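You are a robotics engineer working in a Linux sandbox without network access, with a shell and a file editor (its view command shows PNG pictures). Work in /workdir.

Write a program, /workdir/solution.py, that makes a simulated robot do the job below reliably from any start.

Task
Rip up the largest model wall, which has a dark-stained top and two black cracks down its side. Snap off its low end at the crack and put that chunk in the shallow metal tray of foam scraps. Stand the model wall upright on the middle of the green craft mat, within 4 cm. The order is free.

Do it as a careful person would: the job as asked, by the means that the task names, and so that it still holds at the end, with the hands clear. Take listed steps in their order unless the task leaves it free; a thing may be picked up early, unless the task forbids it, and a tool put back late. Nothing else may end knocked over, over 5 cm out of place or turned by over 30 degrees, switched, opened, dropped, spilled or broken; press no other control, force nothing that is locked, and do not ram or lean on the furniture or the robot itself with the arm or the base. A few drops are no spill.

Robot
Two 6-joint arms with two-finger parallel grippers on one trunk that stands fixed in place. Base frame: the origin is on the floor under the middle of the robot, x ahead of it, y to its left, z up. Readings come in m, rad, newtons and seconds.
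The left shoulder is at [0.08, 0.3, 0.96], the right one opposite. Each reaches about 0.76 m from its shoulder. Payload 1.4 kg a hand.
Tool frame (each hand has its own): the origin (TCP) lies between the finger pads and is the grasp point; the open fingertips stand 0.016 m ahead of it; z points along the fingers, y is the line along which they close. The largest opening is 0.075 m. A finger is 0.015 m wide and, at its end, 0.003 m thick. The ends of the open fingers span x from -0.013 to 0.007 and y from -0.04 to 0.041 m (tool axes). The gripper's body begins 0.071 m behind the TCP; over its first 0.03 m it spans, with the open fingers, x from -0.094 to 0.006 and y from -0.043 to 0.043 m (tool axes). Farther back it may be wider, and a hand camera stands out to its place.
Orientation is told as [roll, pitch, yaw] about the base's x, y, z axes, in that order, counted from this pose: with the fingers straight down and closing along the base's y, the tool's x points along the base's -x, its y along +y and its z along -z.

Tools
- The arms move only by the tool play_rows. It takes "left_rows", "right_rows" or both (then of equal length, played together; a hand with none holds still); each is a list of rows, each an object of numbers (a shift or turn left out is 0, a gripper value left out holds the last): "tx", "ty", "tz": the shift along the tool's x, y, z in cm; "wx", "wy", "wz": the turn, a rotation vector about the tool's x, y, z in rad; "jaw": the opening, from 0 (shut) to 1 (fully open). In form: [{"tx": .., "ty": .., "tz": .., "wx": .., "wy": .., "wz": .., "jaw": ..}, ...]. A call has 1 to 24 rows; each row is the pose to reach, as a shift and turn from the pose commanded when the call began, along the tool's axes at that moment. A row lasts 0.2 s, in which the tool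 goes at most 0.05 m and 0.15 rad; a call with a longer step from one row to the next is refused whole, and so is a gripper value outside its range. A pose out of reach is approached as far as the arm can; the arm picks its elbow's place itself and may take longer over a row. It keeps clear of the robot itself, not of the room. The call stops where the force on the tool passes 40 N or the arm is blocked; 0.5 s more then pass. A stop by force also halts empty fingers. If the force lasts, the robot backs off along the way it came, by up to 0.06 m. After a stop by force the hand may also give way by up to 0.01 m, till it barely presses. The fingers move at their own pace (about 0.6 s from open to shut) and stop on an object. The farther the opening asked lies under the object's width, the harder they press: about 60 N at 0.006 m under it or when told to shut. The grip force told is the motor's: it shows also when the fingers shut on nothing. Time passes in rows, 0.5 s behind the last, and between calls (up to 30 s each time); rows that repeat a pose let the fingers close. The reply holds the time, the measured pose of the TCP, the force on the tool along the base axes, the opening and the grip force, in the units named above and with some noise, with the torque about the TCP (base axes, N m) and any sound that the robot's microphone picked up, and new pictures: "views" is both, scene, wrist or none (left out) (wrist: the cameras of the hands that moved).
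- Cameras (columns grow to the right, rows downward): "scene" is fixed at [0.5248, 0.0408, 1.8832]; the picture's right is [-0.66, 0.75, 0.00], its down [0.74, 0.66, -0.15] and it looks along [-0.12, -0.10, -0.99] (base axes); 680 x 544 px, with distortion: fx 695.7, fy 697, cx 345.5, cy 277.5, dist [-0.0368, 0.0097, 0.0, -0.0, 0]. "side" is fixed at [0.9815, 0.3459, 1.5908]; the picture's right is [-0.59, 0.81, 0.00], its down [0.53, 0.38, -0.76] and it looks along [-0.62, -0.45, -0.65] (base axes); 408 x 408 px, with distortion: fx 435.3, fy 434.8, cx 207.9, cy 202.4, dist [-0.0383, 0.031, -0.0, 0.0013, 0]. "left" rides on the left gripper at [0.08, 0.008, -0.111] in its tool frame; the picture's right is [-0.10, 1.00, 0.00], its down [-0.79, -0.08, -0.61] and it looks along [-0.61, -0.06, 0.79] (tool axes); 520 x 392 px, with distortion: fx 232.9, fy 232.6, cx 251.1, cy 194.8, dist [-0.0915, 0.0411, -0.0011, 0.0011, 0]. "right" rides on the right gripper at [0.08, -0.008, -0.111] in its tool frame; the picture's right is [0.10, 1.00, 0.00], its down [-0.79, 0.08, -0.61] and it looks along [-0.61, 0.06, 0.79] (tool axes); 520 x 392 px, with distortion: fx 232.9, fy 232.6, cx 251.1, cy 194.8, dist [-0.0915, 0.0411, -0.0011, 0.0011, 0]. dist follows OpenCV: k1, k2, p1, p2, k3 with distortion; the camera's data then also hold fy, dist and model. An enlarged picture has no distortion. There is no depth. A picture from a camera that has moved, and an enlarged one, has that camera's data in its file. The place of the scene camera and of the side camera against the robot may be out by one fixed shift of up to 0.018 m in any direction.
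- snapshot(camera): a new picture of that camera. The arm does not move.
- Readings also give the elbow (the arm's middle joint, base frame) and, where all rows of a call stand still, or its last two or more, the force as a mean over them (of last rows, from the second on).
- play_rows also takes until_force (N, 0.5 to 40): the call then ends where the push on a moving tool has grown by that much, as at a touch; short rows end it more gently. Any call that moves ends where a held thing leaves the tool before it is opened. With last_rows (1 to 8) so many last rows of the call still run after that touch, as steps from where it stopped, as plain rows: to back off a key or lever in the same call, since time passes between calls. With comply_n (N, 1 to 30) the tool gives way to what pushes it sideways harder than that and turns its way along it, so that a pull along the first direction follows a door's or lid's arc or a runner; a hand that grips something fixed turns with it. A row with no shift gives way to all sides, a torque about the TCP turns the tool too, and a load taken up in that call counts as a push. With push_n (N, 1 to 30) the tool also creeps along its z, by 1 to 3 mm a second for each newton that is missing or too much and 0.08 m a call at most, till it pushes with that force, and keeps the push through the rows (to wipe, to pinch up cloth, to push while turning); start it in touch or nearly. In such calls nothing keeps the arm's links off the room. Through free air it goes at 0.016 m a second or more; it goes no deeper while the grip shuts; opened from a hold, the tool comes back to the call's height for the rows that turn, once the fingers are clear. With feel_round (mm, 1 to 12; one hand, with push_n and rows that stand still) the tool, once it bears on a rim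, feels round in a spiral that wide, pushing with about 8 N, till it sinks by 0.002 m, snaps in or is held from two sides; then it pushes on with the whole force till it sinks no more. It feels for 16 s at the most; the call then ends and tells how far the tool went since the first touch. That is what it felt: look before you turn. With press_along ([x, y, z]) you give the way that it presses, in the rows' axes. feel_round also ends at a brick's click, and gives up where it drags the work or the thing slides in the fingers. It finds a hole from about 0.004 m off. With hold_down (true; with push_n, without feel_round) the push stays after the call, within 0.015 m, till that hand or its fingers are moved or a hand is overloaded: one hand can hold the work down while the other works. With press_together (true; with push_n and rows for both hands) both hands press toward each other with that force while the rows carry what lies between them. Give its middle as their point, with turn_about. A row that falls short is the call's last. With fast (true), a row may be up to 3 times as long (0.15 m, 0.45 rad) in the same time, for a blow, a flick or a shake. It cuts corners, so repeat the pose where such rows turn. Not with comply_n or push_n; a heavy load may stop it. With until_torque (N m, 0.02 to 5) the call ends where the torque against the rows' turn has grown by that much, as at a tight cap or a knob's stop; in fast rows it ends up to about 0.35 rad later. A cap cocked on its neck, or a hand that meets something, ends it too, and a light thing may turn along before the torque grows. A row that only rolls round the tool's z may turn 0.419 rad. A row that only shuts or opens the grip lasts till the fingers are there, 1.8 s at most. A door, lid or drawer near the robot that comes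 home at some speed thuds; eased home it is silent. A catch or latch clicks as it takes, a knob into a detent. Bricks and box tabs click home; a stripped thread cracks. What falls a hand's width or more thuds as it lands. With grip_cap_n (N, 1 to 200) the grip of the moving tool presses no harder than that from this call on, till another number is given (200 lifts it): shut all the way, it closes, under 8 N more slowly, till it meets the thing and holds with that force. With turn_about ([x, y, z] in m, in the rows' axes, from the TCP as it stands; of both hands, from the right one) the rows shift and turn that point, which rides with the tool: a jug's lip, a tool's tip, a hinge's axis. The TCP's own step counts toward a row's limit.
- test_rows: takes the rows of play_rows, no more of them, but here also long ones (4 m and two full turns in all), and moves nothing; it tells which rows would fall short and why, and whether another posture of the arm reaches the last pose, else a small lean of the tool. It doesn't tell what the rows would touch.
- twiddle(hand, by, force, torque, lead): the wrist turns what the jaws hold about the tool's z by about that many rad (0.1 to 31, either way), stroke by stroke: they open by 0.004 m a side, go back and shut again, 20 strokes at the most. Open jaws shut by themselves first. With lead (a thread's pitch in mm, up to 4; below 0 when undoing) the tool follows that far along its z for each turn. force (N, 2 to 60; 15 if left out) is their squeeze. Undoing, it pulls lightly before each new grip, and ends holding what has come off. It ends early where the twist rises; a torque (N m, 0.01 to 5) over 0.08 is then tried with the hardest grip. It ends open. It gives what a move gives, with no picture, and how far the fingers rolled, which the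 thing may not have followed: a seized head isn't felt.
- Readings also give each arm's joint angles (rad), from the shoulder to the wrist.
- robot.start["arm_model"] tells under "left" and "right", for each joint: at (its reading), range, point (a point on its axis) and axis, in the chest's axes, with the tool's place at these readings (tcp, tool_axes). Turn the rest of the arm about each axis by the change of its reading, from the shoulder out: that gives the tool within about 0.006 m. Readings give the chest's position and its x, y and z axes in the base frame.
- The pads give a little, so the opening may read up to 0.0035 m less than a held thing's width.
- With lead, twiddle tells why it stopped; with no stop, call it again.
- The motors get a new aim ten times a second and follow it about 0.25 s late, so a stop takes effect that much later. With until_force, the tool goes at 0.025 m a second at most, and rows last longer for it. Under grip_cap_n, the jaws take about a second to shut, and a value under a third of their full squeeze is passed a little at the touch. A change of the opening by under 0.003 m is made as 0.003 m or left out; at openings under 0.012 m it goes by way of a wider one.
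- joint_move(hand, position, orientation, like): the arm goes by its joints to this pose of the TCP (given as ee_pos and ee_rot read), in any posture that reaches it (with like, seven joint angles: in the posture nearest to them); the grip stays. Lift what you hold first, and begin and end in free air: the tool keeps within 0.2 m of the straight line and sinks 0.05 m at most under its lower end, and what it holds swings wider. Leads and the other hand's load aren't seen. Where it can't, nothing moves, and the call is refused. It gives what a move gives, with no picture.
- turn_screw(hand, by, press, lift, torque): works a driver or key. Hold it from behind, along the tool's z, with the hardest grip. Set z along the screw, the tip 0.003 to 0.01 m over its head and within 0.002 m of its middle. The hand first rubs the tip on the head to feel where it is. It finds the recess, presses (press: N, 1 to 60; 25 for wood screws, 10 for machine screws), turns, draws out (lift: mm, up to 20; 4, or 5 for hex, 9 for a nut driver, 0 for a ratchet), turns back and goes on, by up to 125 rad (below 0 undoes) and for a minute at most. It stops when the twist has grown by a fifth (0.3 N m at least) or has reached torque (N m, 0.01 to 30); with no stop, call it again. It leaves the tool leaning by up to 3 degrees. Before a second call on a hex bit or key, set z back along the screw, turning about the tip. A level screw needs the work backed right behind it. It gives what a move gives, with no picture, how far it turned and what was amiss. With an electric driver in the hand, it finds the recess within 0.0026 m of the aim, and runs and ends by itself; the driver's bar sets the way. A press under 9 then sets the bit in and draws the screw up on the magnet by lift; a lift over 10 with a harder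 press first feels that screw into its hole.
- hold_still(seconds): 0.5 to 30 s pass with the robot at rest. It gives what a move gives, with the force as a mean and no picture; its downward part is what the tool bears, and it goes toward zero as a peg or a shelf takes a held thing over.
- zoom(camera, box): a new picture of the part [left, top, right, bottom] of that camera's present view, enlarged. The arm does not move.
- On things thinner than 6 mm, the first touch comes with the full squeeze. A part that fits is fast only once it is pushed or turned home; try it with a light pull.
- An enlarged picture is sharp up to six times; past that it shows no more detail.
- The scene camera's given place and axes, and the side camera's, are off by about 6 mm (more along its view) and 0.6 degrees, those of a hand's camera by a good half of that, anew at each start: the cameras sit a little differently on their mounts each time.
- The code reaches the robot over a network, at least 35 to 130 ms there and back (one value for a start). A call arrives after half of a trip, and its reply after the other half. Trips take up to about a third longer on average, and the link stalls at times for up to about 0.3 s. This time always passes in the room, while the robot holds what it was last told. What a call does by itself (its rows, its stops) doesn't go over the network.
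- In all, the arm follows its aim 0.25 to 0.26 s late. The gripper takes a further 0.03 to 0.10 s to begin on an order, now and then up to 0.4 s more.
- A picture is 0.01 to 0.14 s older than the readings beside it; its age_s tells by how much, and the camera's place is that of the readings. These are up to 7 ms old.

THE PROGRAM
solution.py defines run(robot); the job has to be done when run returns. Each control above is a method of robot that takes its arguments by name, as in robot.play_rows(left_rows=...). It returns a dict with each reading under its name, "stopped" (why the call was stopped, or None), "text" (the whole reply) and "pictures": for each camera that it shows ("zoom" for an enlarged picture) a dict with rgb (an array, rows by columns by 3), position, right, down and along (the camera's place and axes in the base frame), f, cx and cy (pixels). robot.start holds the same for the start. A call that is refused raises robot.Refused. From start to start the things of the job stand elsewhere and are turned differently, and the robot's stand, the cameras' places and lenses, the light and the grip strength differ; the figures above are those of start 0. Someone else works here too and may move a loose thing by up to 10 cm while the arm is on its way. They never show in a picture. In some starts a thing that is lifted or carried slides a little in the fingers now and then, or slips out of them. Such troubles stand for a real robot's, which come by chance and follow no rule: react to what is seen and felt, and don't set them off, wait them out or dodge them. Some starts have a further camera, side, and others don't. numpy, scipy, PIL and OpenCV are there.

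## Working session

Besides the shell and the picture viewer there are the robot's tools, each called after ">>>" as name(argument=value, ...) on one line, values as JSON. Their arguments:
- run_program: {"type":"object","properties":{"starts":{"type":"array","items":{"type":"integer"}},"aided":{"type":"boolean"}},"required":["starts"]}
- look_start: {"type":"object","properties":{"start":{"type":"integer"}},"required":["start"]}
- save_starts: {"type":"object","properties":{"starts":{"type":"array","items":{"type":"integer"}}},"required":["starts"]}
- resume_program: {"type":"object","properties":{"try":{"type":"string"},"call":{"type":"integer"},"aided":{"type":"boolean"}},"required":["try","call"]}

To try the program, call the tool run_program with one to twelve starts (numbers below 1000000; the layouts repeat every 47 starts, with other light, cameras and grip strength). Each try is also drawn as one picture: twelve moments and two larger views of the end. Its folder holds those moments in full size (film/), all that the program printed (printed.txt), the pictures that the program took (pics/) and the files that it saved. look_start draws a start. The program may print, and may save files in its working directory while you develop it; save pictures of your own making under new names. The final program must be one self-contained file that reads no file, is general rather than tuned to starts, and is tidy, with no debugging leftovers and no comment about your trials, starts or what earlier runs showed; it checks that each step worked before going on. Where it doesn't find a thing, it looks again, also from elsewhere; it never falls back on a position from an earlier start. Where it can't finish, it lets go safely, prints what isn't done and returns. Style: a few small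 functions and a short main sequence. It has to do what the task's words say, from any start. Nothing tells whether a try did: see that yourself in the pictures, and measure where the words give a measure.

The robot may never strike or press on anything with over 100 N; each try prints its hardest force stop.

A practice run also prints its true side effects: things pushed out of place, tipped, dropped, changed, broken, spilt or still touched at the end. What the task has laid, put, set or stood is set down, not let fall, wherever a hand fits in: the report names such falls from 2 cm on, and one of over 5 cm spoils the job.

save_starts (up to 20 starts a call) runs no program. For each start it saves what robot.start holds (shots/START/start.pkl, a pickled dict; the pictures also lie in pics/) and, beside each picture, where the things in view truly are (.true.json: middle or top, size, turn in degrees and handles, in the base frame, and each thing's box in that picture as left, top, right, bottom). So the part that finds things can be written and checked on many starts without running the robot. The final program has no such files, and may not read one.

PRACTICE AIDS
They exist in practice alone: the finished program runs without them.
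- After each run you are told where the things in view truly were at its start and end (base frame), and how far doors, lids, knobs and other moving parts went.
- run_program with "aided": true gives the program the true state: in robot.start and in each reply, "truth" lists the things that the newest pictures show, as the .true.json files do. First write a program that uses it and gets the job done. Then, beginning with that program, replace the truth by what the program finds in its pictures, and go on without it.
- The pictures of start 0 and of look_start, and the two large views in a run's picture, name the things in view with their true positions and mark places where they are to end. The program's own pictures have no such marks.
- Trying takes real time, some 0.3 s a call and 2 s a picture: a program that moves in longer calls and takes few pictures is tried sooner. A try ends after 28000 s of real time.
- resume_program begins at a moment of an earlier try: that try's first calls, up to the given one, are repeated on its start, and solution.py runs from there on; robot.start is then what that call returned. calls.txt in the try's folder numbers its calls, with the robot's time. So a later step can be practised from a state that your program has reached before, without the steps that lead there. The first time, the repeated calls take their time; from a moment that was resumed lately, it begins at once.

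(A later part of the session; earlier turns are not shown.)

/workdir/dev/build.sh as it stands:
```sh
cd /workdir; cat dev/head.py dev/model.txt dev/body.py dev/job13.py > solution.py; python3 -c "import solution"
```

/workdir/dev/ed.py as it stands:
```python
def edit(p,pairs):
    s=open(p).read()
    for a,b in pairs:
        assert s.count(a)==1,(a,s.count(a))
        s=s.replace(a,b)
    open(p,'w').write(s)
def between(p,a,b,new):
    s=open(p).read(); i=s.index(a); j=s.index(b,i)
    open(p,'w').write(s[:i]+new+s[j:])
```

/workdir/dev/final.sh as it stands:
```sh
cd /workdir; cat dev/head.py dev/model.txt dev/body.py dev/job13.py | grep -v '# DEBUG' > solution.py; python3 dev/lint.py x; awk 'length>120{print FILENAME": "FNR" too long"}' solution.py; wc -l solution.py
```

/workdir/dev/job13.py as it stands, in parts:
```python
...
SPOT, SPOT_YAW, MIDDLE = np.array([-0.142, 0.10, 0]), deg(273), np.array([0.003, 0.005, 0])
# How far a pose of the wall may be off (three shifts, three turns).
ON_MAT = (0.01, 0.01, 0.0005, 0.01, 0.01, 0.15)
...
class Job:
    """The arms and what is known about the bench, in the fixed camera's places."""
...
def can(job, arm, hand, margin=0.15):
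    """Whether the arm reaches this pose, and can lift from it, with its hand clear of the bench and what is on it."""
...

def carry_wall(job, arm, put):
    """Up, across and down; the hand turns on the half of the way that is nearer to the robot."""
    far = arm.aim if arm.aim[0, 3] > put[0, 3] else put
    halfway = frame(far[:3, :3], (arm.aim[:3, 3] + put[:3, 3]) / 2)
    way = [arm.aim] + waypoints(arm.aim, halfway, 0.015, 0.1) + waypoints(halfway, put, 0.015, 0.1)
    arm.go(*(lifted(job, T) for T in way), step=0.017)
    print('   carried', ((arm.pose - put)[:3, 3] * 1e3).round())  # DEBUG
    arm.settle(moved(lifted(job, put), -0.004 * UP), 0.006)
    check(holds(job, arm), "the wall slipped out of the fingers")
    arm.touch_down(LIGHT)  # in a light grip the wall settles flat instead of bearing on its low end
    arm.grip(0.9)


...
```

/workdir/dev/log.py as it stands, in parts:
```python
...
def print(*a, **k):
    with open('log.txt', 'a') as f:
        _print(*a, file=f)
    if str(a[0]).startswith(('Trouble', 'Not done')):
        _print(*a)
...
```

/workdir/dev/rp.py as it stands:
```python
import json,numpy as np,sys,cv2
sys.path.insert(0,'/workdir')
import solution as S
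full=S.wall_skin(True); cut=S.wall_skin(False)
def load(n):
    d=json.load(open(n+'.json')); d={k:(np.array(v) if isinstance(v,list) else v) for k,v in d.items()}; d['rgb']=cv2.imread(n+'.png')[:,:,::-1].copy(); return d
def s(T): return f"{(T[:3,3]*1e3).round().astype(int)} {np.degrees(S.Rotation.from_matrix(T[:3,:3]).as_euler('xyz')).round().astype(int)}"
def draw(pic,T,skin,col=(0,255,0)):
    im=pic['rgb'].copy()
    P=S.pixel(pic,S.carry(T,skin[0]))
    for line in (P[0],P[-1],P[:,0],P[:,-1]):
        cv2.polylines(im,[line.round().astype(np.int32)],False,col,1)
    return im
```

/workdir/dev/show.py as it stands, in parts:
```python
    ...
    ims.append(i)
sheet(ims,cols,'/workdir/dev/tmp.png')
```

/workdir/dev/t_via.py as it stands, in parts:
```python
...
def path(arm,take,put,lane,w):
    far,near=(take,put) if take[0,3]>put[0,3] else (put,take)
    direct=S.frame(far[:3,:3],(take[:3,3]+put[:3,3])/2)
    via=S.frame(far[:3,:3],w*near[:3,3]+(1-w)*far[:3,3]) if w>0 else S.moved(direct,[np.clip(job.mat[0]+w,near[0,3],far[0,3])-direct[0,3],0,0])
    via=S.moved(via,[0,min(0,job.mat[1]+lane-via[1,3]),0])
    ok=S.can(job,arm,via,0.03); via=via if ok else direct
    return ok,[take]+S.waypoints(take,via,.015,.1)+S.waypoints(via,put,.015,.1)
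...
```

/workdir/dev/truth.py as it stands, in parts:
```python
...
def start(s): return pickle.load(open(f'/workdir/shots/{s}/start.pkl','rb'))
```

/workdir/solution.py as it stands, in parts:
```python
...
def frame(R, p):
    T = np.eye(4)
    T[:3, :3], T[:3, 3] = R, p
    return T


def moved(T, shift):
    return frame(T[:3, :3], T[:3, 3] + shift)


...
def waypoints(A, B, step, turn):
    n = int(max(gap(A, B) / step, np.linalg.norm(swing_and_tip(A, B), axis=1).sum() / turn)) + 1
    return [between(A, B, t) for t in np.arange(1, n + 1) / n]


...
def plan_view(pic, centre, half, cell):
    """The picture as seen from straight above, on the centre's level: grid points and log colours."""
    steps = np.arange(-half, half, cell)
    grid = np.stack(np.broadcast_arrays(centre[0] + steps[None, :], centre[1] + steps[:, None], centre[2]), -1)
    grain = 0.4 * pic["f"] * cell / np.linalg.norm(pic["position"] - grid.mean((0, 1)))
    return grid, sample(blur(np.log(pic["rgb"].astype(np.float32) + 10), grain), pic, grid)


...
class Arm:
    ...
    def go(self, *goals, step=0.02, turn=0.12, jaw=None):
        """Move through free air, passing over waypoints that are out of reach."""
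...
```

```bash
cd /workdir && cp dev/job13.py dev/job14.py && sed -i 's/job13/job14/' dev/final.sh dev/build.sh && python3 - <<'E'
import sys; sys.path.insert(0,'dev')
from ed import edit
edit('dev/job14.py',[
('''# How far a pose of the wall may be off''','''BYPASS = np.array([-0.10, 0.04, 0])  # where it passes between the wash card and the dryer's cord
# How far a pose of the wall may be off'''),
('''def carry_wall(job, arm, put):
    """Up, across and down; the hand turns on the half of the way that is nearer to the robot."""
    far = arm.aim if arm.aim[0, 3] > put[0, 3] else put
    halfway = frame(far[:3, :3], (arm.aim[:3, 3] + put[:3, 3]) / 2)
    way = [arm.aim] + waypoints(arm.aim, halfway, 0.015, 0.1) + waypoints(halfway, put, 0.015, 0.1)
''','''def passing_pose(job, arm, ends):
    """A pose between the ends, wide of the wash card if the arm can; it leaves the turning to the nearer stretch."""
    near, far = sorted((moved(T, -arm.offset) for T in ends), key=lambda T: T[0, 3])
    halfway, (x, y, _) = frame(far[:3, :3], (near + far)[:3, 3] / 2), job.mat + BYPASS
    detour = frame(far[:3, :3], [np.clip(x, near[0, 3], far[0, 3]), min(y, halfway[1, 3]), halfway[2, 3]])
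    return moved(detour if can(job, arm, detour, 0.03) else halfway, arm.offset)


def carry_wall(job, arm, put):
    """Up, across and down, and let go."""
    via = passing_pose(job, arm, (arm.aim, put))
    way = [arm.aim] + waypoints(arm.aim, via, 0.015, 0.1) + waypoints(via, put, 0.015, 0.1)
''')])
E
sh dev/final.sh && cp solution.py dev/sol_093.py && python3 - <<'E'
import sys; sys.path.insert(0,'/workdir/dev')
from rp import *
import pickle,types
job=S.Job(types.SimpleNamespace(start=pickle.load(open('shots/0/start.pkl','rb'))))
for side,job.mat,off,take,put,grasp,last in pickle.load(open('dev/carries.pkl','rb'))[:8]:
    arm=getattr(job,side); arm.offset=off
    v=S.passing_pose(job,arm,(S.moved(take,off),S.moved(put,off)))
    print(side,*[((T[:3,3]-job.mat)*1e3).round() for T in (take,S.moved(v,-off),put)])
E
```

```text
unused: []
943 solution.py
right [-86. 121.  43.] [-100.   40.   43.] [-141.   95.   43.]
right [-136.   93.   43.] [-100.   40.   43.] [-2.  5. 43.]
right [-38.  71.  43.] [-100.   40.   43.] [-142.   95.   43.]
right [-143.   92.   43.] [-100.   40.   43.] [-2.  5. 43.]
right [-51.  71.  43.] [-100.   40.   43.] [-142.   95.   43.]
right [-143.   92.   43.] [-100.   40.   43.] [-2.  5. 43.]
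right [-45. 109.  43.] [-100.   40.   43.] [-141.   95.   43.]
right [-145.   90.   43.] [-142.   40.   43.] [-142.   95.   43.]
```

>>> run_program(starts=[181,182,183,184,185,186,187,188,189,190,191,192])

```text
start 181: the program ran to its end; ended at 183 s after 134 calls; force stops 0; side effects: none; picture: runs/093_start181/film.png
truly, at the start (base frame, m): cracked wall end middle [0.64, -0.106, 0.88], turned -94.0 degrees; scrap tray middle [0.536, 0.197, 0.871], turned -168.0 degrees; model wall middle [0.636, -0.17, 0.895], turned -94.0 degrees; middle of the craft mat top [0.612, -0.204, 0.863], turned 90.0 degrees; red paint brush middle [0.409, -0.182, 0.867], turned 91.0 degrees; black paint bottle middle [0.45, 0.3, 0.909], turned 65.0 degrees; dryer heat switch middle [0.531, -0.374, 0.902], slid to 0.01 (shut 0.0, open 0.02); lid middle [0.45, 0.3, 0.953], turned 65.0 degrees; white paint bottle middle [0.458, 0.358, 0.909], turned 77.0 degrees; lid middle [0.458, 0.358, 0.953], turned 77.0 degrees; grey paint bottle middle [0.45, 0.416, 0.909], turned 89.0 degrees; dryer speed switch middle [0.537, -0.426, 0.91], slid to 0.0 (shut 0.0, open 0.02); lid middle [0.45, 0.416, 0.953], turned 89.0 degrees; foam offcut middle [0.495, 0.199, 0.869], turned 102.0 degrees; umber paint bottle middle [0.458, 0.474, 0.909], turned 101.0 degrees; craft mat middle [0.612, -0.204, 0.861], turned 90.0 degrees
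truly, at the end (base frame, m): cracked wall end middle [0.562, 0.193, 0.877], turned 13.0 degrees; scrap tray middle [0.536, 0.197, 0.871], turned -168.0 degrees; model wall middle [0.607, -0.189, 0.895], turned -177.0 degrees; middle of the craft mat top [0.612, -0.204, 0.863], turned 90.0 degrees; lid middle [0.458, 0.358, 0.953], turned 77.0 degrees; lid middle [0.45, 0.416, 0.953], turned 89.0 degrees; lid middle [0.45, 0.3, 0.953], turned 65.0 degrees; white paint bottle middle [0.458, 0.358, 0.909], turned 77.0 degrees; grey paint bottle middle [0.45, 0.416, 0.909], turned 89.0 degrees; black paint bottle middle [0.45, 0.3, 0.909], turned 65.0 degrees; lid middle [0.458, 0.474, 0.953], turned 101.0 degrees; umber paint bottle middle [0.458, 0.474, 0.909], turned 101.0 degrees; lid middle [0.45, 0.532, 0.953], turned 113.0 degrees; ochre paint bottle middle [0.45, 0.532, 0.909], turned 113.0 degrees; dryer heat switch middle [0.531, -0.374, 0.902], slid to 0.01 (shut 0.0, open 0.02); red paint brush middle [0.409, -0.182, 0.867], turned 91.0 degrees
truly, parts that move: dryer heat switch slides from 0 (shut) to 20 (open) mm: 10 at the start, 10 to 10 on the way, 10 at the end; dryer speed switch slides from 0 (shut) to 20 (open) mm: 0 at the start, 0 to 0 on the way, 0 at the end

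start 182: the program ran to its end; ended at 192 s after 144 calls; force stops 0; side effects: none; picture: runs/093_start182/film.png
truly, at the start (base frame, m): cracked wall end middle [0.509, -0.068, 0.88], turned -150.0 degrees; scrap tray middle [0.403, 0.242, 0.871], turned -27.0 degrees; model wall middle [0.453, -0.1, 0.895], turned -150.0 degrees; middle of the craft mat top [0.562, -0.154, 0.863], turned 90.0 degrees; foam offcut middle [0.367, 0.238, 0.869], turned -117.0 degrees; foam offcut middle [0.376, 0.267, 0.869], turned -117.0 degrees; foam offcut middle [0.434, 0.214, 0.869], turned -117.0 degrees; dryer heat switch middle [0.481, -0.324, 0.902], slid to 0.01 (shut 0.0, open 0.02); foam offcut middle [0.38, 0.132, 0.861], turned 140.0 degrees; dryer speed switch middle [0.487, -0.376, 0.91], slid to 0.0 (shut 0.0, open 0.02); black paint bottle middle [0.4, 0.35, 0.909], turned 65.0 degrees; lid middle [0.4, 0.35, 0.953], turned 65.0 degrees; long palette middle [0.443, 0.084, 0.864], turned 90.0 degrees; hair dryer middle [0.537, -0.369, 0.9], turned 6.0 degrees; red paint brush middle [0.359, -0.132, 0.867], turned 91.0 degrees; white paint bottle middle [0.408, 0.408, 0.909], turned 77.0 degrees
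truly, at the end (base frame, m): cracked wall end middle [0.4, 0.231, 0.881], turned -31.0 degrees; scrap tray middle [0.398, 0.238, 0.871], turned -28.0 degrees; model wall middle [0.563, -0.138, 0.895], turned -180.0 degrees; middle of the craft mat top [0.562, -0.154, 0.863], turned 90.0 degrees; lid middle [0.4, 0.35, 0.953], turned 65.0 degrees; lid middle [0.408, 0.408, 0.953], turned 77.0 degrees; lid middle [0.4, 0.466, 0.953], turned 89.0 degrees; black paint bottle middle [0.4, 0.35, 0.909], turned 65.0 degrees; white paint bottle middle [0.408, 0.408, 0.909], turned 77.0 degrees; grey paint bottle middle [0.4, 0.466, 0.909], turned 89.0 degrees; foam offcut middle [0.372, 0.264, 0.869], turned -118.0 degrees; dryer speed switch middle [0.487, -0.376, 0.91], slid to 0.0 (shut 0.0, open 0.02); foam offcut middle [0.363, 0.236, 0.869], turned -118.0 degrees; dryer heat switch middle [0.481, -0.324, 0.902], slid to 0.01 (shut 0.0, open 0.02); foam offcut middle [0.428, 0.21, 0.869], turned -118.0 degrees; hair dryer middle [0.537, -0.369, 0.9], turned 6.0 degrees
truly, parts that move: dryer heat switch slides from 0 (shut) to 20 (open) mm: 10 at the start, 10 to 10 on the way, 10 at the end; dryer speed switch slides from 0 (shut) to 20 (open) mm: 0 at the start, 0 to 0 on the way, 0 at the end
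Trouble: stopped in row 6 (right hand): the held thing left the tool; the commanded pose is now the measured one

start 183: the program ran to its end; ended at 220 s after 171 calls; force stops 0; side effects: none; picture: runs/093_start183/film.png
truly, at the start (base frame, m): cracked wall end middle [0.516, -0.07, 0.88], turned -111.0 degrees; scrap tray middle [0.478, 0.21, 0.871], turned 1.0 degrees; model wall middle [0.492, -0.13, 0.895], turned -111.0 degrees; middle of the craft mat top [0.612, -0.204, 0.863], turned 90.0 degrees; red paint brush middle [0.409, -0.182, 0.867], turned 91.0 degrees; black paint bottle middle [0.45, 0.3, 0.909], turned 65.0 degrees; lid middle [0.45, 0.3, 0.953], turned 65.0 degrees; foam offcut middle [0.442, 0.219, 0.869], turned -89.0 degrees; white paint bottle middle [0.458, 0.358, 0.909], turned 77.0 degrees; lid middle [0.458, 0.358, 0.953], turned 77.0 degrees; foam offcut middle [0.448, 0.19, 0.869], turned -89.0 degrees; grey paint bottle middle [0.45, 0.416, 0.909], turned 89.0 degrees; dryer speed switch middle [0.537, -0.426, 0.91], slid to 0.0 (shut 0.0, open 0.02); lid middle [0.45, 0.416, 0.953], turned 89.0 degrees; umber paint bottle middle [0.458, 0.474, 0.909], turned 101.0 degrees; foam offcut middle [0.518, 0.2, 0.869], turned -89.0 degrees
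truly, at the end (base frame, m): cracked wall end middle [0.465, 0.207, 0.881], turned -1.0 degrees; scrap tray middle [0.478, 0.21, 0.871], turned 1.0 degrees; model wall middle [0.619, -0.198, 0.895], turned 178.0 degrees; middle of the craft mat top [0.612, -0.204, 0.863], turned 90.0 degrees; lid middle [0.458, 0.358, 0.953], turned 77.0 degrees; lid middle [0.45, 0.3, 0.953], turned 65.0 degrees; white paint bottle middle [0.458, 0.358, 0.909], turned 77.0 degrees; grey paint bottle middle [0.45, 0.416, 0.909], turned 89.0 degrees; black paint bottle middle [0.45, 0.3, 0.909], turned 65.0 degrees; foam offcut middle [0.443, 0.219, 0.869], turned -89.0 degrees; dryer heat switch middle [0.531, -0.374, 0.902], slid to 0.01 (shut 0.0, open 0.02); red paint brush middle [0.409, -0.182, 0.867], turned 91.0 degrees; foam offcut middle [0.444, 0.191, 0.869], turned -95.0 degrees; dryer speed switch middle [0.537, -0.426, 0.91], slid to 0.0 (shut 0.0, open 0.02); small model wall middle [0.57, 0.33, 0.889], turned -84.0 degrees; foam offcut middle [0.518, 0.2, 0.869], turned -89.0 degrees
truly, parts that move: dryer speed switch slides from 0 (shut) to 20 (open) mm: 0 at the start, 0 to 0 on the way, 0 at the end; dryer heat switch slides from 0 (shut) to 20 (open) mm: 10 at the start, 10 to 10 on the way, 10 at the end

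start 184: the program ran to its end; ended at 280 s after 197 calls; force stops 0; side effects: none; picture: runs/093_start184/film.png
truly, at the start (base frame, m): cracked wall end middle [0.662, -0.147, 0.88], turned 154.0 degrees; scrap tray middle [0.565, 0.189, 0.871], turned 152.0 degrees; model wall middle [0.604, -0.119, 0.895], turned 154.0 degrees; middle of the craft mat top [0.612, -0.204, 0.863], turned 90.0 degrees; red paint brush middle [0.409, -0.182, 0.867], turned 91.0 degrees; black paint bottle middle [0.45, 0.3, 0.909], turned 65.0 degrees; dryer heat switch middle [0.531, -0.374, 0.902], slid to 0.01 (shut 0.0, open 0.02); lid middle [0.45, 0.3, 0.953], turned 65.0 degrees; white paint bottle middle [0.458, 0.358, 0.909], turned 77.0 degrees; lid middle [0.458, 0.358, 0.953], turned 77.0 degrees; dryer speed switch middle [0.537, -0.426, 0.91], slid to 0.0 (shut 0.0, open 0.02); grey paint bottle middle [0.45, 0.416, 0.909], turned 89.0 degrees; lid middle [0.45, 0.416, 0.953], turned 89.0 degrees; umber paint bottle middle [0.458, 0.474, 0.909], turned 101.0 degrees; craft mat middle [0.612, -0.204, 0.861], turned 90.0 degrees; lid middle [0.458, 0.474, 0.953], turned 101.0 degrees
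truly, at the end (base frame, m): cracked wall end middle [0.557, 0.195, 0.881], turned -17.0 degrees; scrap tray middle [0.567, 0.189, 0.871], turned 152.0 degrees; model wall middle [0.595, -0.184, 0.895], turned -176.0 degrees; middle of the craft mat top [0.612, -0.204, 0.863], turned 90.0 degrees; lid middle [0.458, 0.358, 0.953], turned 77.0 degrees; lid middle [0.45, 0.416, 0.953], turned 89.0 degrees; lid middle [0.45, 0.3, 0.953], turned 65.0 degrees; white paint bottle middle [0.458, 0.358, 0.909], turned 77.0 degrees; grey paint bottle middle [0.45, 0.416, 0.909], turned 89.0 degrees; black paint bottle middle [0.45, 0.3, 0.909], turned 65.0 degrees; lid middle [0.458, 0.474, 0.953], turned 101.0 degrees; umber paint bottle middle [0.458, 0.474, 0.909], turned 101.0 degrees; lid middle [0.45, 0.532, 0.953], turned 113.0 degrees; ochre paint bottle middle [0.45, 0.532, 0.909], turned 113.0 degrees; dryer heat switch middle [0.531, -0.374, 0.902], slid to 0.01 (shut 0.0, open 0.02); red paint brush middle [0.409, -0.182, 0.867], turned 91.0 degrees
truly, parts that move: dryer heat switch slides from 0 (shut) to 20 (open) mm: 10 at the start, 10 to 10 on the way, 10 at the end; dryer speed switch slides from 0 (shut) to 20 (open) mm: 0 at the start, 0 to 0 on the way, 0 at the end
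Trouble: the wall is not where it was
Trouble: the wall is not where it was

start 185: the program ran to its end; ended at 166 s after 129 calls; force stops 0; side effects: none; picture: runs/093_start185/film.png
truly, at the start (base frame, m): cracked wall end middle [0.504, -0.151, 0.88], turned -80.0 degrees; scrap tray middle [0.447, 0.161, 0.871], turned 179.0 degrees; model wall middle [0.515, -0.214, 0.895], turned -80.0 degrees; middle of the craft mat top [0.562, -0.254, 0.863], turned 90.0 degrees; red paint brush middle [0.359, -0.232, 0.867], turned 91.0 degrees; dryer heat switch middle [0.481, -0.424, 0.902], slid to 0.01 (shut 0.0, open 0.02); craft mat middle [0.562, -0.254, 0.861], turned 90.0 degrees; lid middle [0.4, 0.482, 0.953], turned 113.0 degrees; dryer speed switch middle [0.487, -0.476, 0.91], slid to 0.0 (shut 0.0, open 0.02); lid middle [0.408, 0.424, 0.953], turned 101.0 degrees; lid middle [0.4, 0.366, 0.953], turned 89.0 degrees; ochre paint bottle middle [0.4, 0.482, 0.909], turned 113.0 degrees; umber paint bottle middle [0.408, 0.424, 0.909], turned 101.0 degrees; square palette middle [0.498, -0.088, 0.864], turned 90.0 degrees; grey paint bottle middle [0.4, 0.366, 0.909], turned 89.0 degrees; hair dryer middle [0.537, -0.469, 0.9], turned 6.0 degrees
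truly, at the end (base frame, m): cracked wall end middle [0.443, 0.162, 0.881], turned 1.0 degrees; scrap tray middle [0.45, 0.16, 0.871], turned 179.0 degrees; model wall middle [0.556, -0.235, 0.895], turned -180.0 degrees; middle of the craft mat top [0.562, -0.254, 0.863], turned 90.0 degrees; lid middle [0.4, 0.366, 0.953], turned 89.0 degrees; lid middle [0.408, 0.308, 0.953], turned 77.0 degrees; lid middle [0.408, 0.424, 0.953], turned 101.0 degrees; grey paint bottle middle [0.4, 0.366, 0.909], turned 89.0 degrees; lid middle [0.4, 0.25, 0.953], turned 65.0 degrees; lid middle [0.4, 0.482, 0.953], turned 113.0 degrees; white paint bottle middle [0.408, 0.308, 0.909], turned 77.0 degrees; umber paint bottle middle [0.408, 0.424, 0.909], turned 101.0 degrees; black paint bottle middle [0.4, 0.25, 0.909], turned 65.0 degrees; ochre paint bottle middle [0.4, 0.482, 0.909], turned 113.0 degrees; red paint brush middle [0.359, -0.232, 0.867], turned 91.0 degrees; dryer heat switch middle [0.481, -0.424, 0.902], slid to 0.01 (shut 0.0, open 0.02)
truly, parts that move: dryer heat switch slides from 0 (shut) to 20 (open) mm: 10 at the start, 10 to 10 on the way, 10 at the end; dryer speed switch slides from 0 (shut) to 20 (open) mm: 0 at the start, 0 to 0 on the way, 0 at the end

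start 186: the program ran to its end; ended at 193 s after 139 calls; force stops 0; side effects: none; picture: runs/093_start186/film.png
truly, at the start (base frame, m): cracked wall end middle [0.518, 0.026, 0.883], turned -166.0 degrees; scrap tray middle [0.474, 0.219, 0.871], turned -175.0 degrees; model wall middle [0.455, 0.01, 0.896], turned -166.0 degrees; middle of the craft mat top [0.612, -0.154, 0.863], turned 90.0 degrees; dryer heat switch middle [0.531, -0.324, 0.902], slid to 0.01 (shut 0.0, open 0.02); foam offcut middle [0.433, 0.227, 0.869], turned 95.0 degrees; black paint bottle middle [0.45, 0.35, 0.909], turned 65.0 degrees; dryer speed switch middle [0.537, -0.376, 0.91], slid to 0.0 (shut 0.0, open 0.02); lid middle [0.45, 0.35, 0.953], turned 65.0 degrees; red paint brush middle [0.409, -0.132, 0.867], turned 91.0 degrees; white paint bottle middle [0.458, 0.408, 0.909], turned 77.0 degrees; lid middle [0.458, 0.408, 0.953], turned 77.0 degrees; foam offcut middle [0.502, 0.241, 0.869], turned 95.0 degrees; hair dryer middle [0.587, -0.369, 0.9], turned 6.0 degrees; foam offcut middle [0.51, 0.212, 0.869], turned 95.0 degrees; grey paint bottle middle [0.45, 0.466, 0.909], turned 89.0 degrees
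truly, at the end (base frame, m): cracked wall end middle [0.499, 0.209, 0.878], turned 2.0 degrees; scrap tray middle [0.474, 0.219, 0.871], turned -175.0 degrees; model wall middle [0.622, -0.134, 0.895], turned -178.0 degrees; middle of the craft mat top [0.612, -0.154, 0.863], turned 90.0 degrees; lid middle [0.45, 0.35, 0.953], turned 65.0 degrees; lid middle [0.458, 0.408, 0.953], turned 77.0 degrees; black paint bottle middle [0.45, 0.35, 0.909], turned 65.0 degrees; lid middle [0.45, 0.466, 0.953], turned 89.0 degrees; white paint bottle middle [0.458, 0.408, 0.909], turned 77.0 degrees; grey paint bottle middle [0.45, 0.466, 0.909], turned 89.0 degrees; foam offcut middle [0.434, 0.227, 0.869], turned 95.0 degrees; lid middle [0.458, 0.524, 0.953], turned 101.0 degrees; umber paint bottle middle [0.458, 0.524, 0.909], turned 101.0 degrees; dryer speed switch middle [0.537, -0.376, 0.91], slid to 0.0 (shut 0.0, open 0.02); dryer heat switch middle [0.531, -0.324, 0.902], slid to 0.01 (shut 0.0, open 0.02); foam offcut middle [0.503, 0.241, 0.869], turned 95.0 degrees
truly, parts that move: dryer heat switch slides from 0 (shut) to 20 (open) mm: 10 at the start, 10 to 10 on the way, 10 at the end; dryer speed switch slides from 0 (shut) to 20 (open) mm: 0 at the start, 0 to 0 on the way, 0 at the end
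Trouble: the wall has been moved

start 187: the program ran to its end; ended at 241 s after 165 calls; force stops 0; side effects: none; picture: runs/093_start187/film.png
truly, at the start (base frame, m): cracked wall end middle [0.559, -0.164, 0.88], turned 15.0 degrees; scrap tray middle [0.558, 0.181, 0.871], turned 163.0 degrees; model wall middle [0.621, -0.147, 0.895], turned 15.0 degrees; middle of the craft mat top [0.612, -0.204, 0.863], turned 90.0 degrees; red paint brush middle [0.409, -0.182, 0.867], turned 91.0 degrees; black paint bottle middle [0.45, 0.3, 0.909], turned 65.0 degrees; dryer heat switch middle [0.531, -0.374, 0.902], slid to 0.01 (shut 0.0, open 0.02); lid middle [0.45, 0.3, 0.953], turned 65.0 degrees; white paint bottle middle [0.458, 0.358, 0.909], turned 77.0 degrees; lid middle [0.458, 0.358, 0.953], turned 77.0 degrees; grey paint bottle middle [0.45, 0.416, 0.909], turned 89.0 degrees; dryer speed switch middle [0.537, -0.426, 0.91], slid to 0.0 (shut 0.0, open 0.02); lid middle [0.45, 0.416, 0.953], turned 89.0 degrees; umber paint bottle middle [0.458, 0.474, 0.909], turned 101.0 degrees; craft mat middle [0.612, -0.204, 0.861], turned 90.0 degrees; foam offcut middle [0.523, 0.203, 0.869], turned 73.0 degrees
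truly, at the end (base frame, m): cracked wall end middle [0.571, 0.178, 0.875], turned -13.0 degrees; scrap tray middle [0.558, 0.181, 0.871], turned 163.0 degrees; model wall middle [0.605, -0.189, 0.895], turned -179.0 degrees; middle of the craft mat top [0.612, -0.204, 0.863], turned 90.0 degrees; lid middle [0.458, 0.358, 0.953], turned 77.0 degrees; lid middle [0.45, 0.3, 0.953], turned 65.0 degrees; lid middle [0.45, 0.416, 0.953], turned 89.0 degrees; white paint bottle middle [0.458, 0.358, 0.909], turned 77.0 degrees; black paint bottle middle [0.45, 0.3, 0.909], turned 65.0 degrees; grey paint bottle middle [0.45, 0.416, 0.909], turned 89.0 degrees; umber paint bottle middle [0.458, 0.474, 0.909], turned 101.0 degrees; dryer heat switch middle [0.531, -0.374, 0.902], slid to 0.01 (shut 0.0, open 0.02); red paint brush middle [0.409, -0.182, 0.867], turned 91.0 degrees; dryer speed switch middle [0.537, -0.426, 0.91], slid to 0.0 (shut 0.0, open 0.02); small model wall middle [0.57, 0.33, 0.889], turned -84.0 degrees; foam offcut middle [0.524, 0.203, 0.869], turned 73.0 degrees
truly, parts that move: dryer heat switch slides from 0 (shut) to 20 (open) mm: 10 at the start, 10 to 10 on the way, 10 at the end; dryer speed switch slides from 0 (shut) to 20 (open) mm: 0 at the start, 0 to 0 on the way, 0 at the end

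start 188: the program ran to its end; ended at 174 s after 131 calls; force stops 0; side effects: none; picture: runs/093_start188/film.png
truly, at the start (base frame, m): cracked wall end middle [0.461, -0.107, 0.881], turned -20.0 degrees; scrap tray middle [0.518, 0.143, 0.871], turned 83.0 degrees; model wall middle [0.521, -0.131, 0.896], turned -20.0 degrees; middle of the craft mat top [0.612, -0.254, 0.863], turned 90.0 degrees; red paint brush middle [0.409, -0.232, 0.867], turned 91.0 degrees; white paint bottle middle [0.458, 0.308, 0.909], turned 77.0 degrees; black paint bottle middle [0.45, 0.25, 0.909], turned 65.0 degrees; grey paint bottle middle [0.45, 0.366, 0.909], turned 89.0 degrees; lid middle [0.458, 0.308, 0.953], turned 77.0 degrees; lid middle [0.45, 0.25, 0.953], turned 65.0 degrees; lid middle [0.45, 0.366, 0.953], turned 89.0 degrees; umber paint bottle middle [0.458, 0.424, 0.909], turned 101.0 degrees; lid middle [0.458, 0.424, 0.953], turned 101.0 degrees; ochre paint bottle middle [0.45, 0.482, 0.909], turned 113.0 degrees; lid middle [0.45, 0.482, 0.953], turned 113.0 degrees; dryer heat switch middle [0.531, -0.424, 0.902], slid to 0.01 (shut 0.0, open 0.02)
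truly, at the end (base frame, m): cracked wall end middle [0.516, 0.137, 0.881], turned 49.0 degrees; scrap tray middle [0.518, 0.143, 0.871], turned 83.0 degrees; model wall middle [0.602, -0.231, 0.895], turned 180.0 degrees; middle of the craft mat top [0.612, -0.254, 0.863], turned 90.0 degrees; lid middle [0.45, 0.366, 0.953], turned 89.0 degrees; lid middle [0.458, 0.308, 0.953], turned 77.0 degrees; lid middle [0.458, 0.424, 0.953], turned 101.0 degrees; grey paint bottle middle [0.45, 0.366, 0.909], turned 89.0 degrees; lid middle [0.45, 0.25, 0.953], turned 65.0 degrees; lid middle [0.45, 0.482, 0.953], turned 113.0 degrees; white paint bottle middle [0.458, 0.308, 0.909], turned 77.0 degrees; umber paint bottle middle [0.458, 0.424, 0.909], turned 101.0 degrees; black paint bottle middle [0.45, 0.25, 0.909], turned 65.0 degrees; ochre paint bottle middle [0.45, 0.482, 0.909], turned 113.0 degrees; red paint brush middle [0.409, -0.232, 0.867], turned 91.0 degrees; dryer heat switch middle [0.531, -0.424, 0.902], slid to 0.01 (shut 0.0, open 0.02)
truly, parts that move: dryer heat switch slides from 0 (shut) to 20 (open) mm: 10 at the start, 10 to 10 on the way, 10 at the end; dryer speed switch slides from 0 (shut) to 20 (open) mm: 0 at the start, 0 to 0 on the way, 0 at the end

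start 189: the program ran to its end; ended at 171 s after 128 calls; force stops 0; side effects: none; picture: runs/093_start189/film.png
truly, at the start (base frame, m): cracked wall end middle [0.592, -0.066, 0.88], turned -105.0 degrees; scrap tray middle [0.488, 0.176, 0.871], turned 7.0 degrees; model wall middle [0.575, -0.128, 0.895], turned -105.0 degrees; middle of the craft mat top [0.612, -0.204, 0.863], turned 90.0 degrees; red paint brush middle [0.409, -0.182, 0.867], turned 91.0 degrees; black paint bottle middle [0.45, 0.3, 0.909], turned 65.0 degrees; dryer heat switch middle [0.531, -0.374, 0.902], slid to 0.01 (shut 0.0, open 0.02); lid middle [0.45, 0.3, 0.953], turned 65.0 degrees; white paint bottle middle [0.458, 0.358, 0.909], turned 77.0 degrees; lid middle [0.458, 0.358, 0.953], turned 77.0 degrees; grey paint bottle middle [0.45, 0.416, 0.909], turned 89.0 degrees; foam offcut middle [0.452, 0.181, 0.869], turned -82.0 degrees; lid middle [0.45, 0.416, 0.953], turned 89.0 degrees; foam offcut middle [0.461, 0.153, 0.869], turned -83.0 degrees; umber paint bottle middle [0.458, 0.474, 0.909], turned 101.0 degrees; craft mat middle [0.612, -0.204, 0.861], turned 90.0 degrees
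truly, at the end (base frame, m): cracked wall end middle [0.503, 0.176, 0.869], turned 145.0 degrees; scrap tray middle [0.488, 0.176, 0.871], turned 8.0 degrees; model wall middle [0.608, -0.183, 0.895], turned 180.0 degrees; middle of the craft mat top [0.612, -0.204, 0.863], turned 90.0 degrees; lid middle [0.458, 0.358, 0.953], turned 77.0 degrees; lid middle [0.45, 0.3, 0.953], turned 65.0 degrees; lid middle [0.45, 0.416, 0.953], turned 89.0 degrees; white paint bottle middle [0.458, 0.358, 0.909], turned 77.0 degrees; black paint bottle middle [0.45, 0.3, 0.909], turned 65.0 degrees; grey paint bottle middle [0.45, 0.416, 0.909], turned 89.0 degrees; lid middle [0.458, 0.474, 0.953], turned 101.0 degrees; umber paint bottle middle [0.458, 0.474, 0.909], turned 101.0 degrees; ochre paint bottle middle [0.45, 0.532, 0.909], turned 113.0 degrees; dryer heat switch middle [0.531, -0.374, 0.902], slid to 0.01 (shut 0.0, open 0.02); red paint brush middle [0.409, -0.182, 0.867], turned 91.0 degrees; dryer speed switch middle [0.537, -0.426, 0.91], slid to 0.0 (shut 0.0, open 0.02)
truly, parts that move: dryer heat switch slides from 0 (shut) to 20 (open) mm: 10 at the start, 10 to 10 on the way, 10 at the end; dryer speed switch slides from 0 (shut) to 20 (open) mm: 0 at the start, 0 to 0 on the way, 0 at the end

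start 190: the program ran to its end; ended at 192 s after 140 calls; force stops 0; side effects: none; picture: runs/093_start190/film.png
truly, at the start (base frame, m): cracked wall end middle [0.556, -0.114, 0.883], turned -85.0 degrees; scrap tray middle [0.533, 0.123, 0.871], turned -9.0 degrees; model wall middle [0.561, -0.178, 0.896], turned -85.0 degrees; middle of the craft mat top [0.612, -0.254, 0.863], turned 90.0 degrees; red paint brush middle [0.409, -0.232, 0.867], turned 91.0 degrees; black paint bottle middle [0.45, 0.25, 0.909], turned 65.0 degrees; white paint bottle middle [0.458, 0.308, 0.909], turned 77.0 degrees; grey paint bottle middle [0.45, 0.366, 0.909], turned 89.0 degrees; lid middle [0.45, 0.25, 0.953], turned 65.0 degrees; lid middle [0.458, 0.308, 0.953], turned 77.0 degrees; lid middle [0.45, 0.366, 0.953], turned 89.0 degrees; umber paint bottle middle [0.458, 0.424, 0.909], turned 101.0 degrees; lid middle [0.458, 0.424, 0.953], turned 101.0 degrees; ochre paint bottle middle [0.45, 0.482, 0.909], turned 113.0 degrees; lid middle [0.45, 0.482, 0.953], turned 113.0 degrees; foam offcut middle [0.499, 0.138, 0.869], turned -99.0 degrees
truly, at the end (base frame, m): cracked wall end middle [0.557, 0.113, 0.876], turned -4.0 degrees; scrap tray middle [0.533, 0.124, 0.871], turned -8.0 degrees; model wall middle [0.598, -0.242, 0.895], turned 178.0 degrees; middle of the craft mat top [0.612, -0.254, 0.863], turned 90.0 degrees; lid middle [0.45, 0.366, 0.953], turned 89.0 degrees; lid middle [0.458, 0.308, 0.953], turned 77.0 degrees; lid middle [0.458, 0.424, 0.953], turned 101.0 degrees; grey paint bottle middle [0.45, 0.366, 0.909], turned 89.0 degrees; lid middle [0.45, 0.25, 0.953], turned 65.0 degrees; white paint bottle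 middle [0.458, 0.308, 0.909], turned 77.0 degrees; umber paint bottle middle [0.458, 0.424, 0.909], turned 101.0 degrees; black paint bottle middle [0.45, 0.25, 0.909], turned 65.0 degrees; ochre paint bottle middle [0.45, 0.482, 0.909], turned 113.0 degrees; red paint brush middle [0.409, -0.232, 0.867], turned 91.0 degrees; dryer heat switch middle [0.531, -0.424, 0.902], slid to 0.01 (shut 0.0, open 0.02); dryer speed switch middle [0.537, -0.476, 0.91], slid to 0.0 (shut 0.0, open 0.02)
truly, parts that move: dryer heat switch slides from 0 (shut) to 20 (open) mm: 10 at the start, 10 to 10 on the way, 10 at the end; dryer speed switch slides from 0 (shut) to 20 (open) mm: 0 at the start, 0 to 0 on the way, 0 at the end

start 191: the program ran to its end; ended at 183 s after 139 calls; force stops 0; side effects: none; picture: runs/093_start191/film.png
truly, at the start (base frame, m): cracked wall end middle [0.448, -0.134, 0.882], turned -8.0 degrees; scrap tray middle [0.485, 0.156, 0.871], turned -179.0 degrees; model wall middle [0.512, -0.144, 0.896], turned -8.0 degrees; middle of the craft mat top [0.562, -0.254, 0.863], turned 90.0 degrees; red paint brush middle [0.359, -0.232, 0.867], turned 91.0 degrees; dryer heat switch middle [0.481, -0.424, 0.902], slid to 0.01 (shut 0.0, open 0.02); lid middle [0.4, 0.482, 0.953], turned 113.0 degrees; craft mat middle [0.562, -0.254, 0.861], turned 90.0 degrees; lid middle [0.408, 0.424, 0.953], turned 101.0 degrees; lid middle [0.4, 0.366, 0.953], turned 89.0 degrees; dryer speed switch middle [0.487, -0.476, 0.91], slid to 0.0 (shut 0.0, open 0.02); ochre paint bottle middle [0.4, 0.482, 0.909], turned 113.0 degrees; umber paint bottle middle [0.408, 0.424, 0.909], turned 101.0 degrees; grey paint bottle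 middle [0.4, 0.366, 0.909], turned 89.0 degrees; lid middle [0.408, 0.308, 0.953], turned 77.0 degrees; square palette middle [0.498, -0.088, 0.864], turned 90.0 degrees
truly, at the end (base frame, m): cracked wall end middle [0.497, 0.153, 0.869], turned 134.0 degrees; scrap tray middle [0.485, 0.156, 0.871], turned -179.0 degrees; model wall middle [0.562, -0.234, 0.895], turned 179.0 degrees; middle of the craft mat top [0.562, -0.254, 0.863], turned 90.0 degrees; lid middle [0.4, 0.366, 0.953], turned 89.0 degrees; lid middle [0.408, 0.308, 0.953], turned 77.0 degrees; lid middle [0.408, 0.424, 0.953], turned 101.0 degrees; grey paint bottle middle [0.4, 0.366, 0.909], turned 89.0 degrees; lid middle [0.4, 0.25, 0.953], turned 65.0 degrees; white paint bottle middle [0.408, 0.308, 0.909], turned 77.0 degrees; umber paint bottle middle [0.408, 0.424, 0.909], turned 101.0 degrees; lid middle [0.4, 0.482, 0.953], turned 113.0 degrees; black paint bottle middle [0.4, 0.25, 0.909], turned 65.0 degrees; ochre paint bottle middle [0.4, 0.482, 0.909], turned 113.0 degrees; red paint brush middle [0.359, -0.232, 0.867], turned 91.0 degrees; dryer heat switch middle [0.481, -0.424, 0.902], slid to 0.01 (shut 0.0, open 0.02)
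truly, parts that move: dryer heat switch slides from 0 (shut) to 20 (open) mm: 10 at the start, 10 to 10 on the way, 10 at the end; dryer speed switch slides from 0 (shut) to 20 (open) mm: 0 at the start, 0 to 0 on the way, 0 at the end

start 192: the program ran to its end; ended at 180 s after 131 calls; force stops 0; side effects: none; picture: runs/093_start192/film.png
truly, at the start (base frame, m): cracked wall end middle [0.599, -0.099, 0.88], turned -164.0 degrees; scrap tray middle [0.49, 0.201, 0.871], turned -22.0 degrees; model wall middle [0.537, -0.117, 0.895], turned -164.0 degrees; middle of the craft mat top [0.562, -0.204, 0.863], turned 90.0 degrees; foam offcut middle [0.455, 0.194, 0.869], turned -112.0 degrees; foam offcut middle [0.461, 0.224, 0.869], turned -112.0 degrees; black paint bottle middle [0.4, 0.3, 0.909], turned 65.0 degrees; lid middle [0.4, 0.3, 0.953], turned 65.0 degrees; red paint brush middle [0.359, -0.182, 0.867], turned 91.0 degrees; white paint bottle middle [0.408, 0.358, 0.909], turned 77.0 degrees; foam offcut middle [0.38, 0.082, 0.861], turned 140.0 degrees; foam offcut middle [0.523, 0.176, 0.869], turned -112.0 degrees; lid middle [0.408, 0.358, 0.953], turned 77.0 degrees; dryer speed switch middle [0.487, -0.426, 0.91], slid to 0.0 (shut 0.0, open 0.02); small model wall middle [0.52, 0.33, 0.889], turned -84.0 degrees; craft mat middle [0.562, -0.204, 0.861], turned 90.0 degrees
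truly, at the end (base frame, m): cracked wall end middle [0.486, 0.203, 0.881], turned -21.0 degrees; scrap tray middle [0.493, 0.2, 0.871], turned -22.0 degrees; model wall middle [0.561, -0.188, 0.895], turned 179.0 degrees; middle of the craft mat top [0.562, -0.204, 0.863], turned 90.0 degrees; lid middle [0.408, 0.358, 0.953], turned 77.0 degrees; lid middle [0.4, 0.416, 0.953], turned 89.0 degrees; lid middle [0.4, 0.3, 0.953], turned 65.0 degrees; white paint bottle middle [0.408, 0.358, 0.909], turned 77.0 degrees; lid middle [0.408, 0.474, 0.953], turned 101.0 degrees; grey paint bottle middle [0.4, 0.416, 0.909], turned 89.0 degrees; black paint bottle middle [0.4, 0.3, 0.909], turned 65.0 degrees; umber paint bottle middle [0.408, 0.474, 0.909], turned 101.0 degrees; lid middle [0.4, 0.532, 0.953], turned 113.0 degrees; dryer heat switch middle [0.481, -0.374, 0.902], slid to 0.01 (shut 0.0, open 0.02); dryer speed switch middle [0.487, -0.426, 0.91], slid to 0.0 (shut 0.0, open 0.02); ochre paint bottle middle [0.4, 0.532, 0.909], turned 113.0 degrees
truly, parts that move: dryer speed switch slides from 0 (shut) to 20 (open) mm: 0 at the start, 0 to 0 on the way, 0 at the end; dryer heat switch slides from 0 (shut) to 20 (open) mm: 10 at the start, 10 to 10 on the way, 10 at the end
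```

```bash
cd /workdir; cmp solution.py runs/093_start192/solution.py && echo "same file"; grep -nE "DEBUG|open\(|truth|pickle" solution.py; grep -n "print(" solution.py; python3 - <<'E'
import glob,cv2,numpy as np,sys; sys.path.insert(0,'dev')
from rp import *
mats={181:(.612,-.204),182:(.562,-.154),183:(.612,-.204),184:(.612,-.204),185:(.562,-.254),186:(.612,-.154),187:(.612,-.204),188:(.612,-.254),189:(.612,-.204),190:(.612,-.254),191:(.562,-.254),192:(.562,-.204)}
ims=[]
for s_,m in mats.items():
    pic=load(sorted(glob.glob(f'runs/093_start{s_}/pics/*_scene.png'))[-1][:-4])
    grid,view=S.plan_view(pic,np.array([m[0]-.05,m[1]+.17,0.87]),0.33,0.0015)
    im=np.nan_to_num(np.exp(view)-10).clip(0,255).astype(np.uint8)[::-1,90:350,::-1].copy()
    cv2.putText(im,str(s_),(3,16),0,0.6,(0,255,255),2); ims.append(im)
cv2.imwrite('dev/tmp.png',np.vstack([np.hstack(ims[i:i+6]) for i in (0,6)]))
E
```

```text
same file
934:            print(f"Trouble: {trouble}")
936:    print(f"Not done: {wording}")
```

View /workdir/dev/tmp.png

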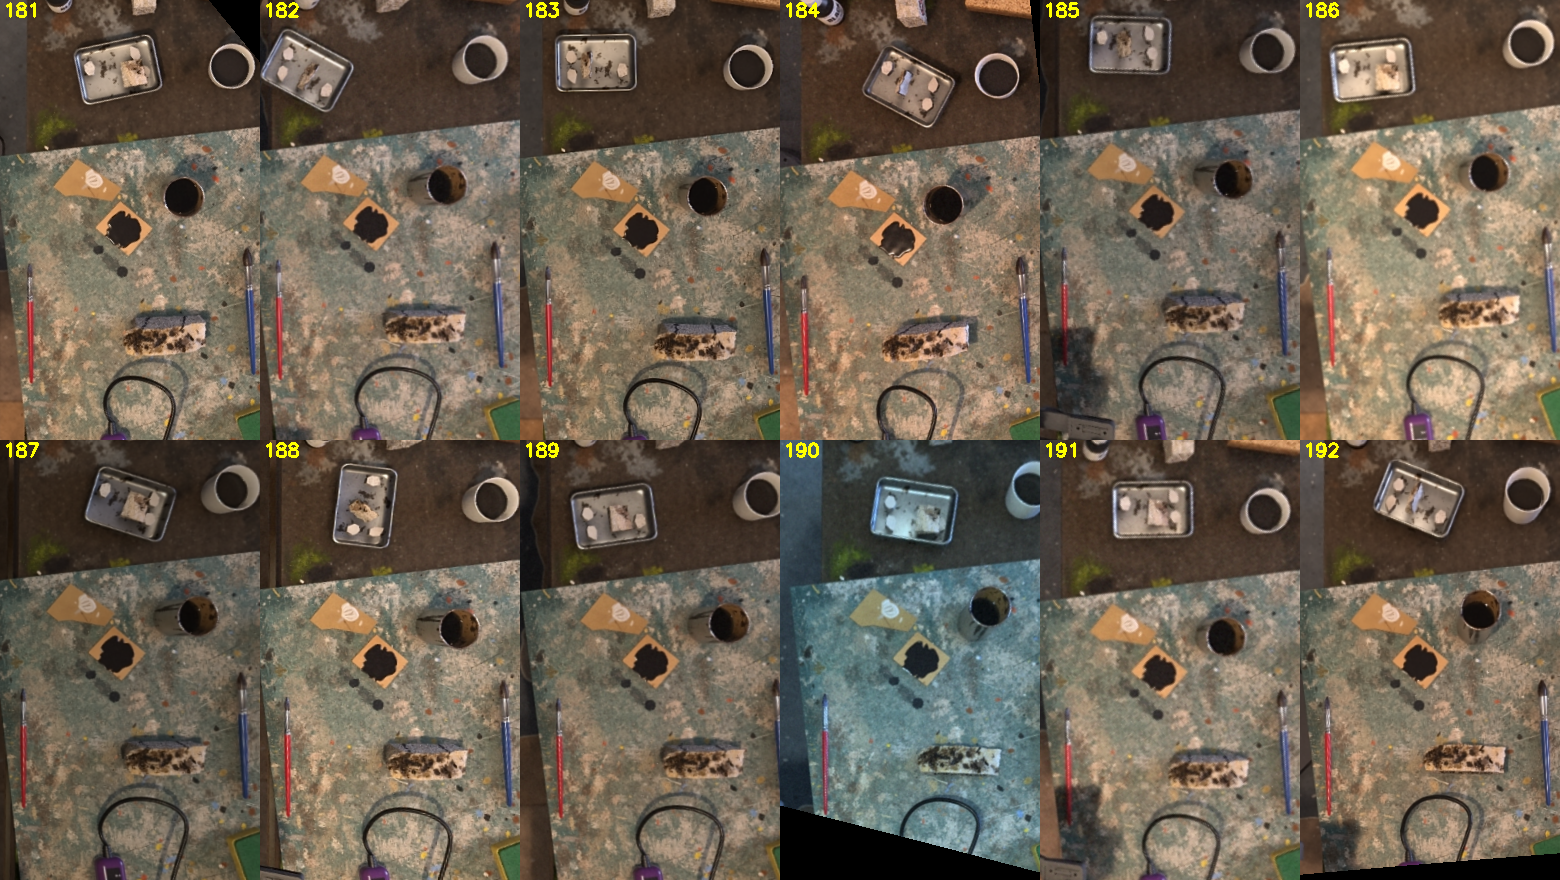

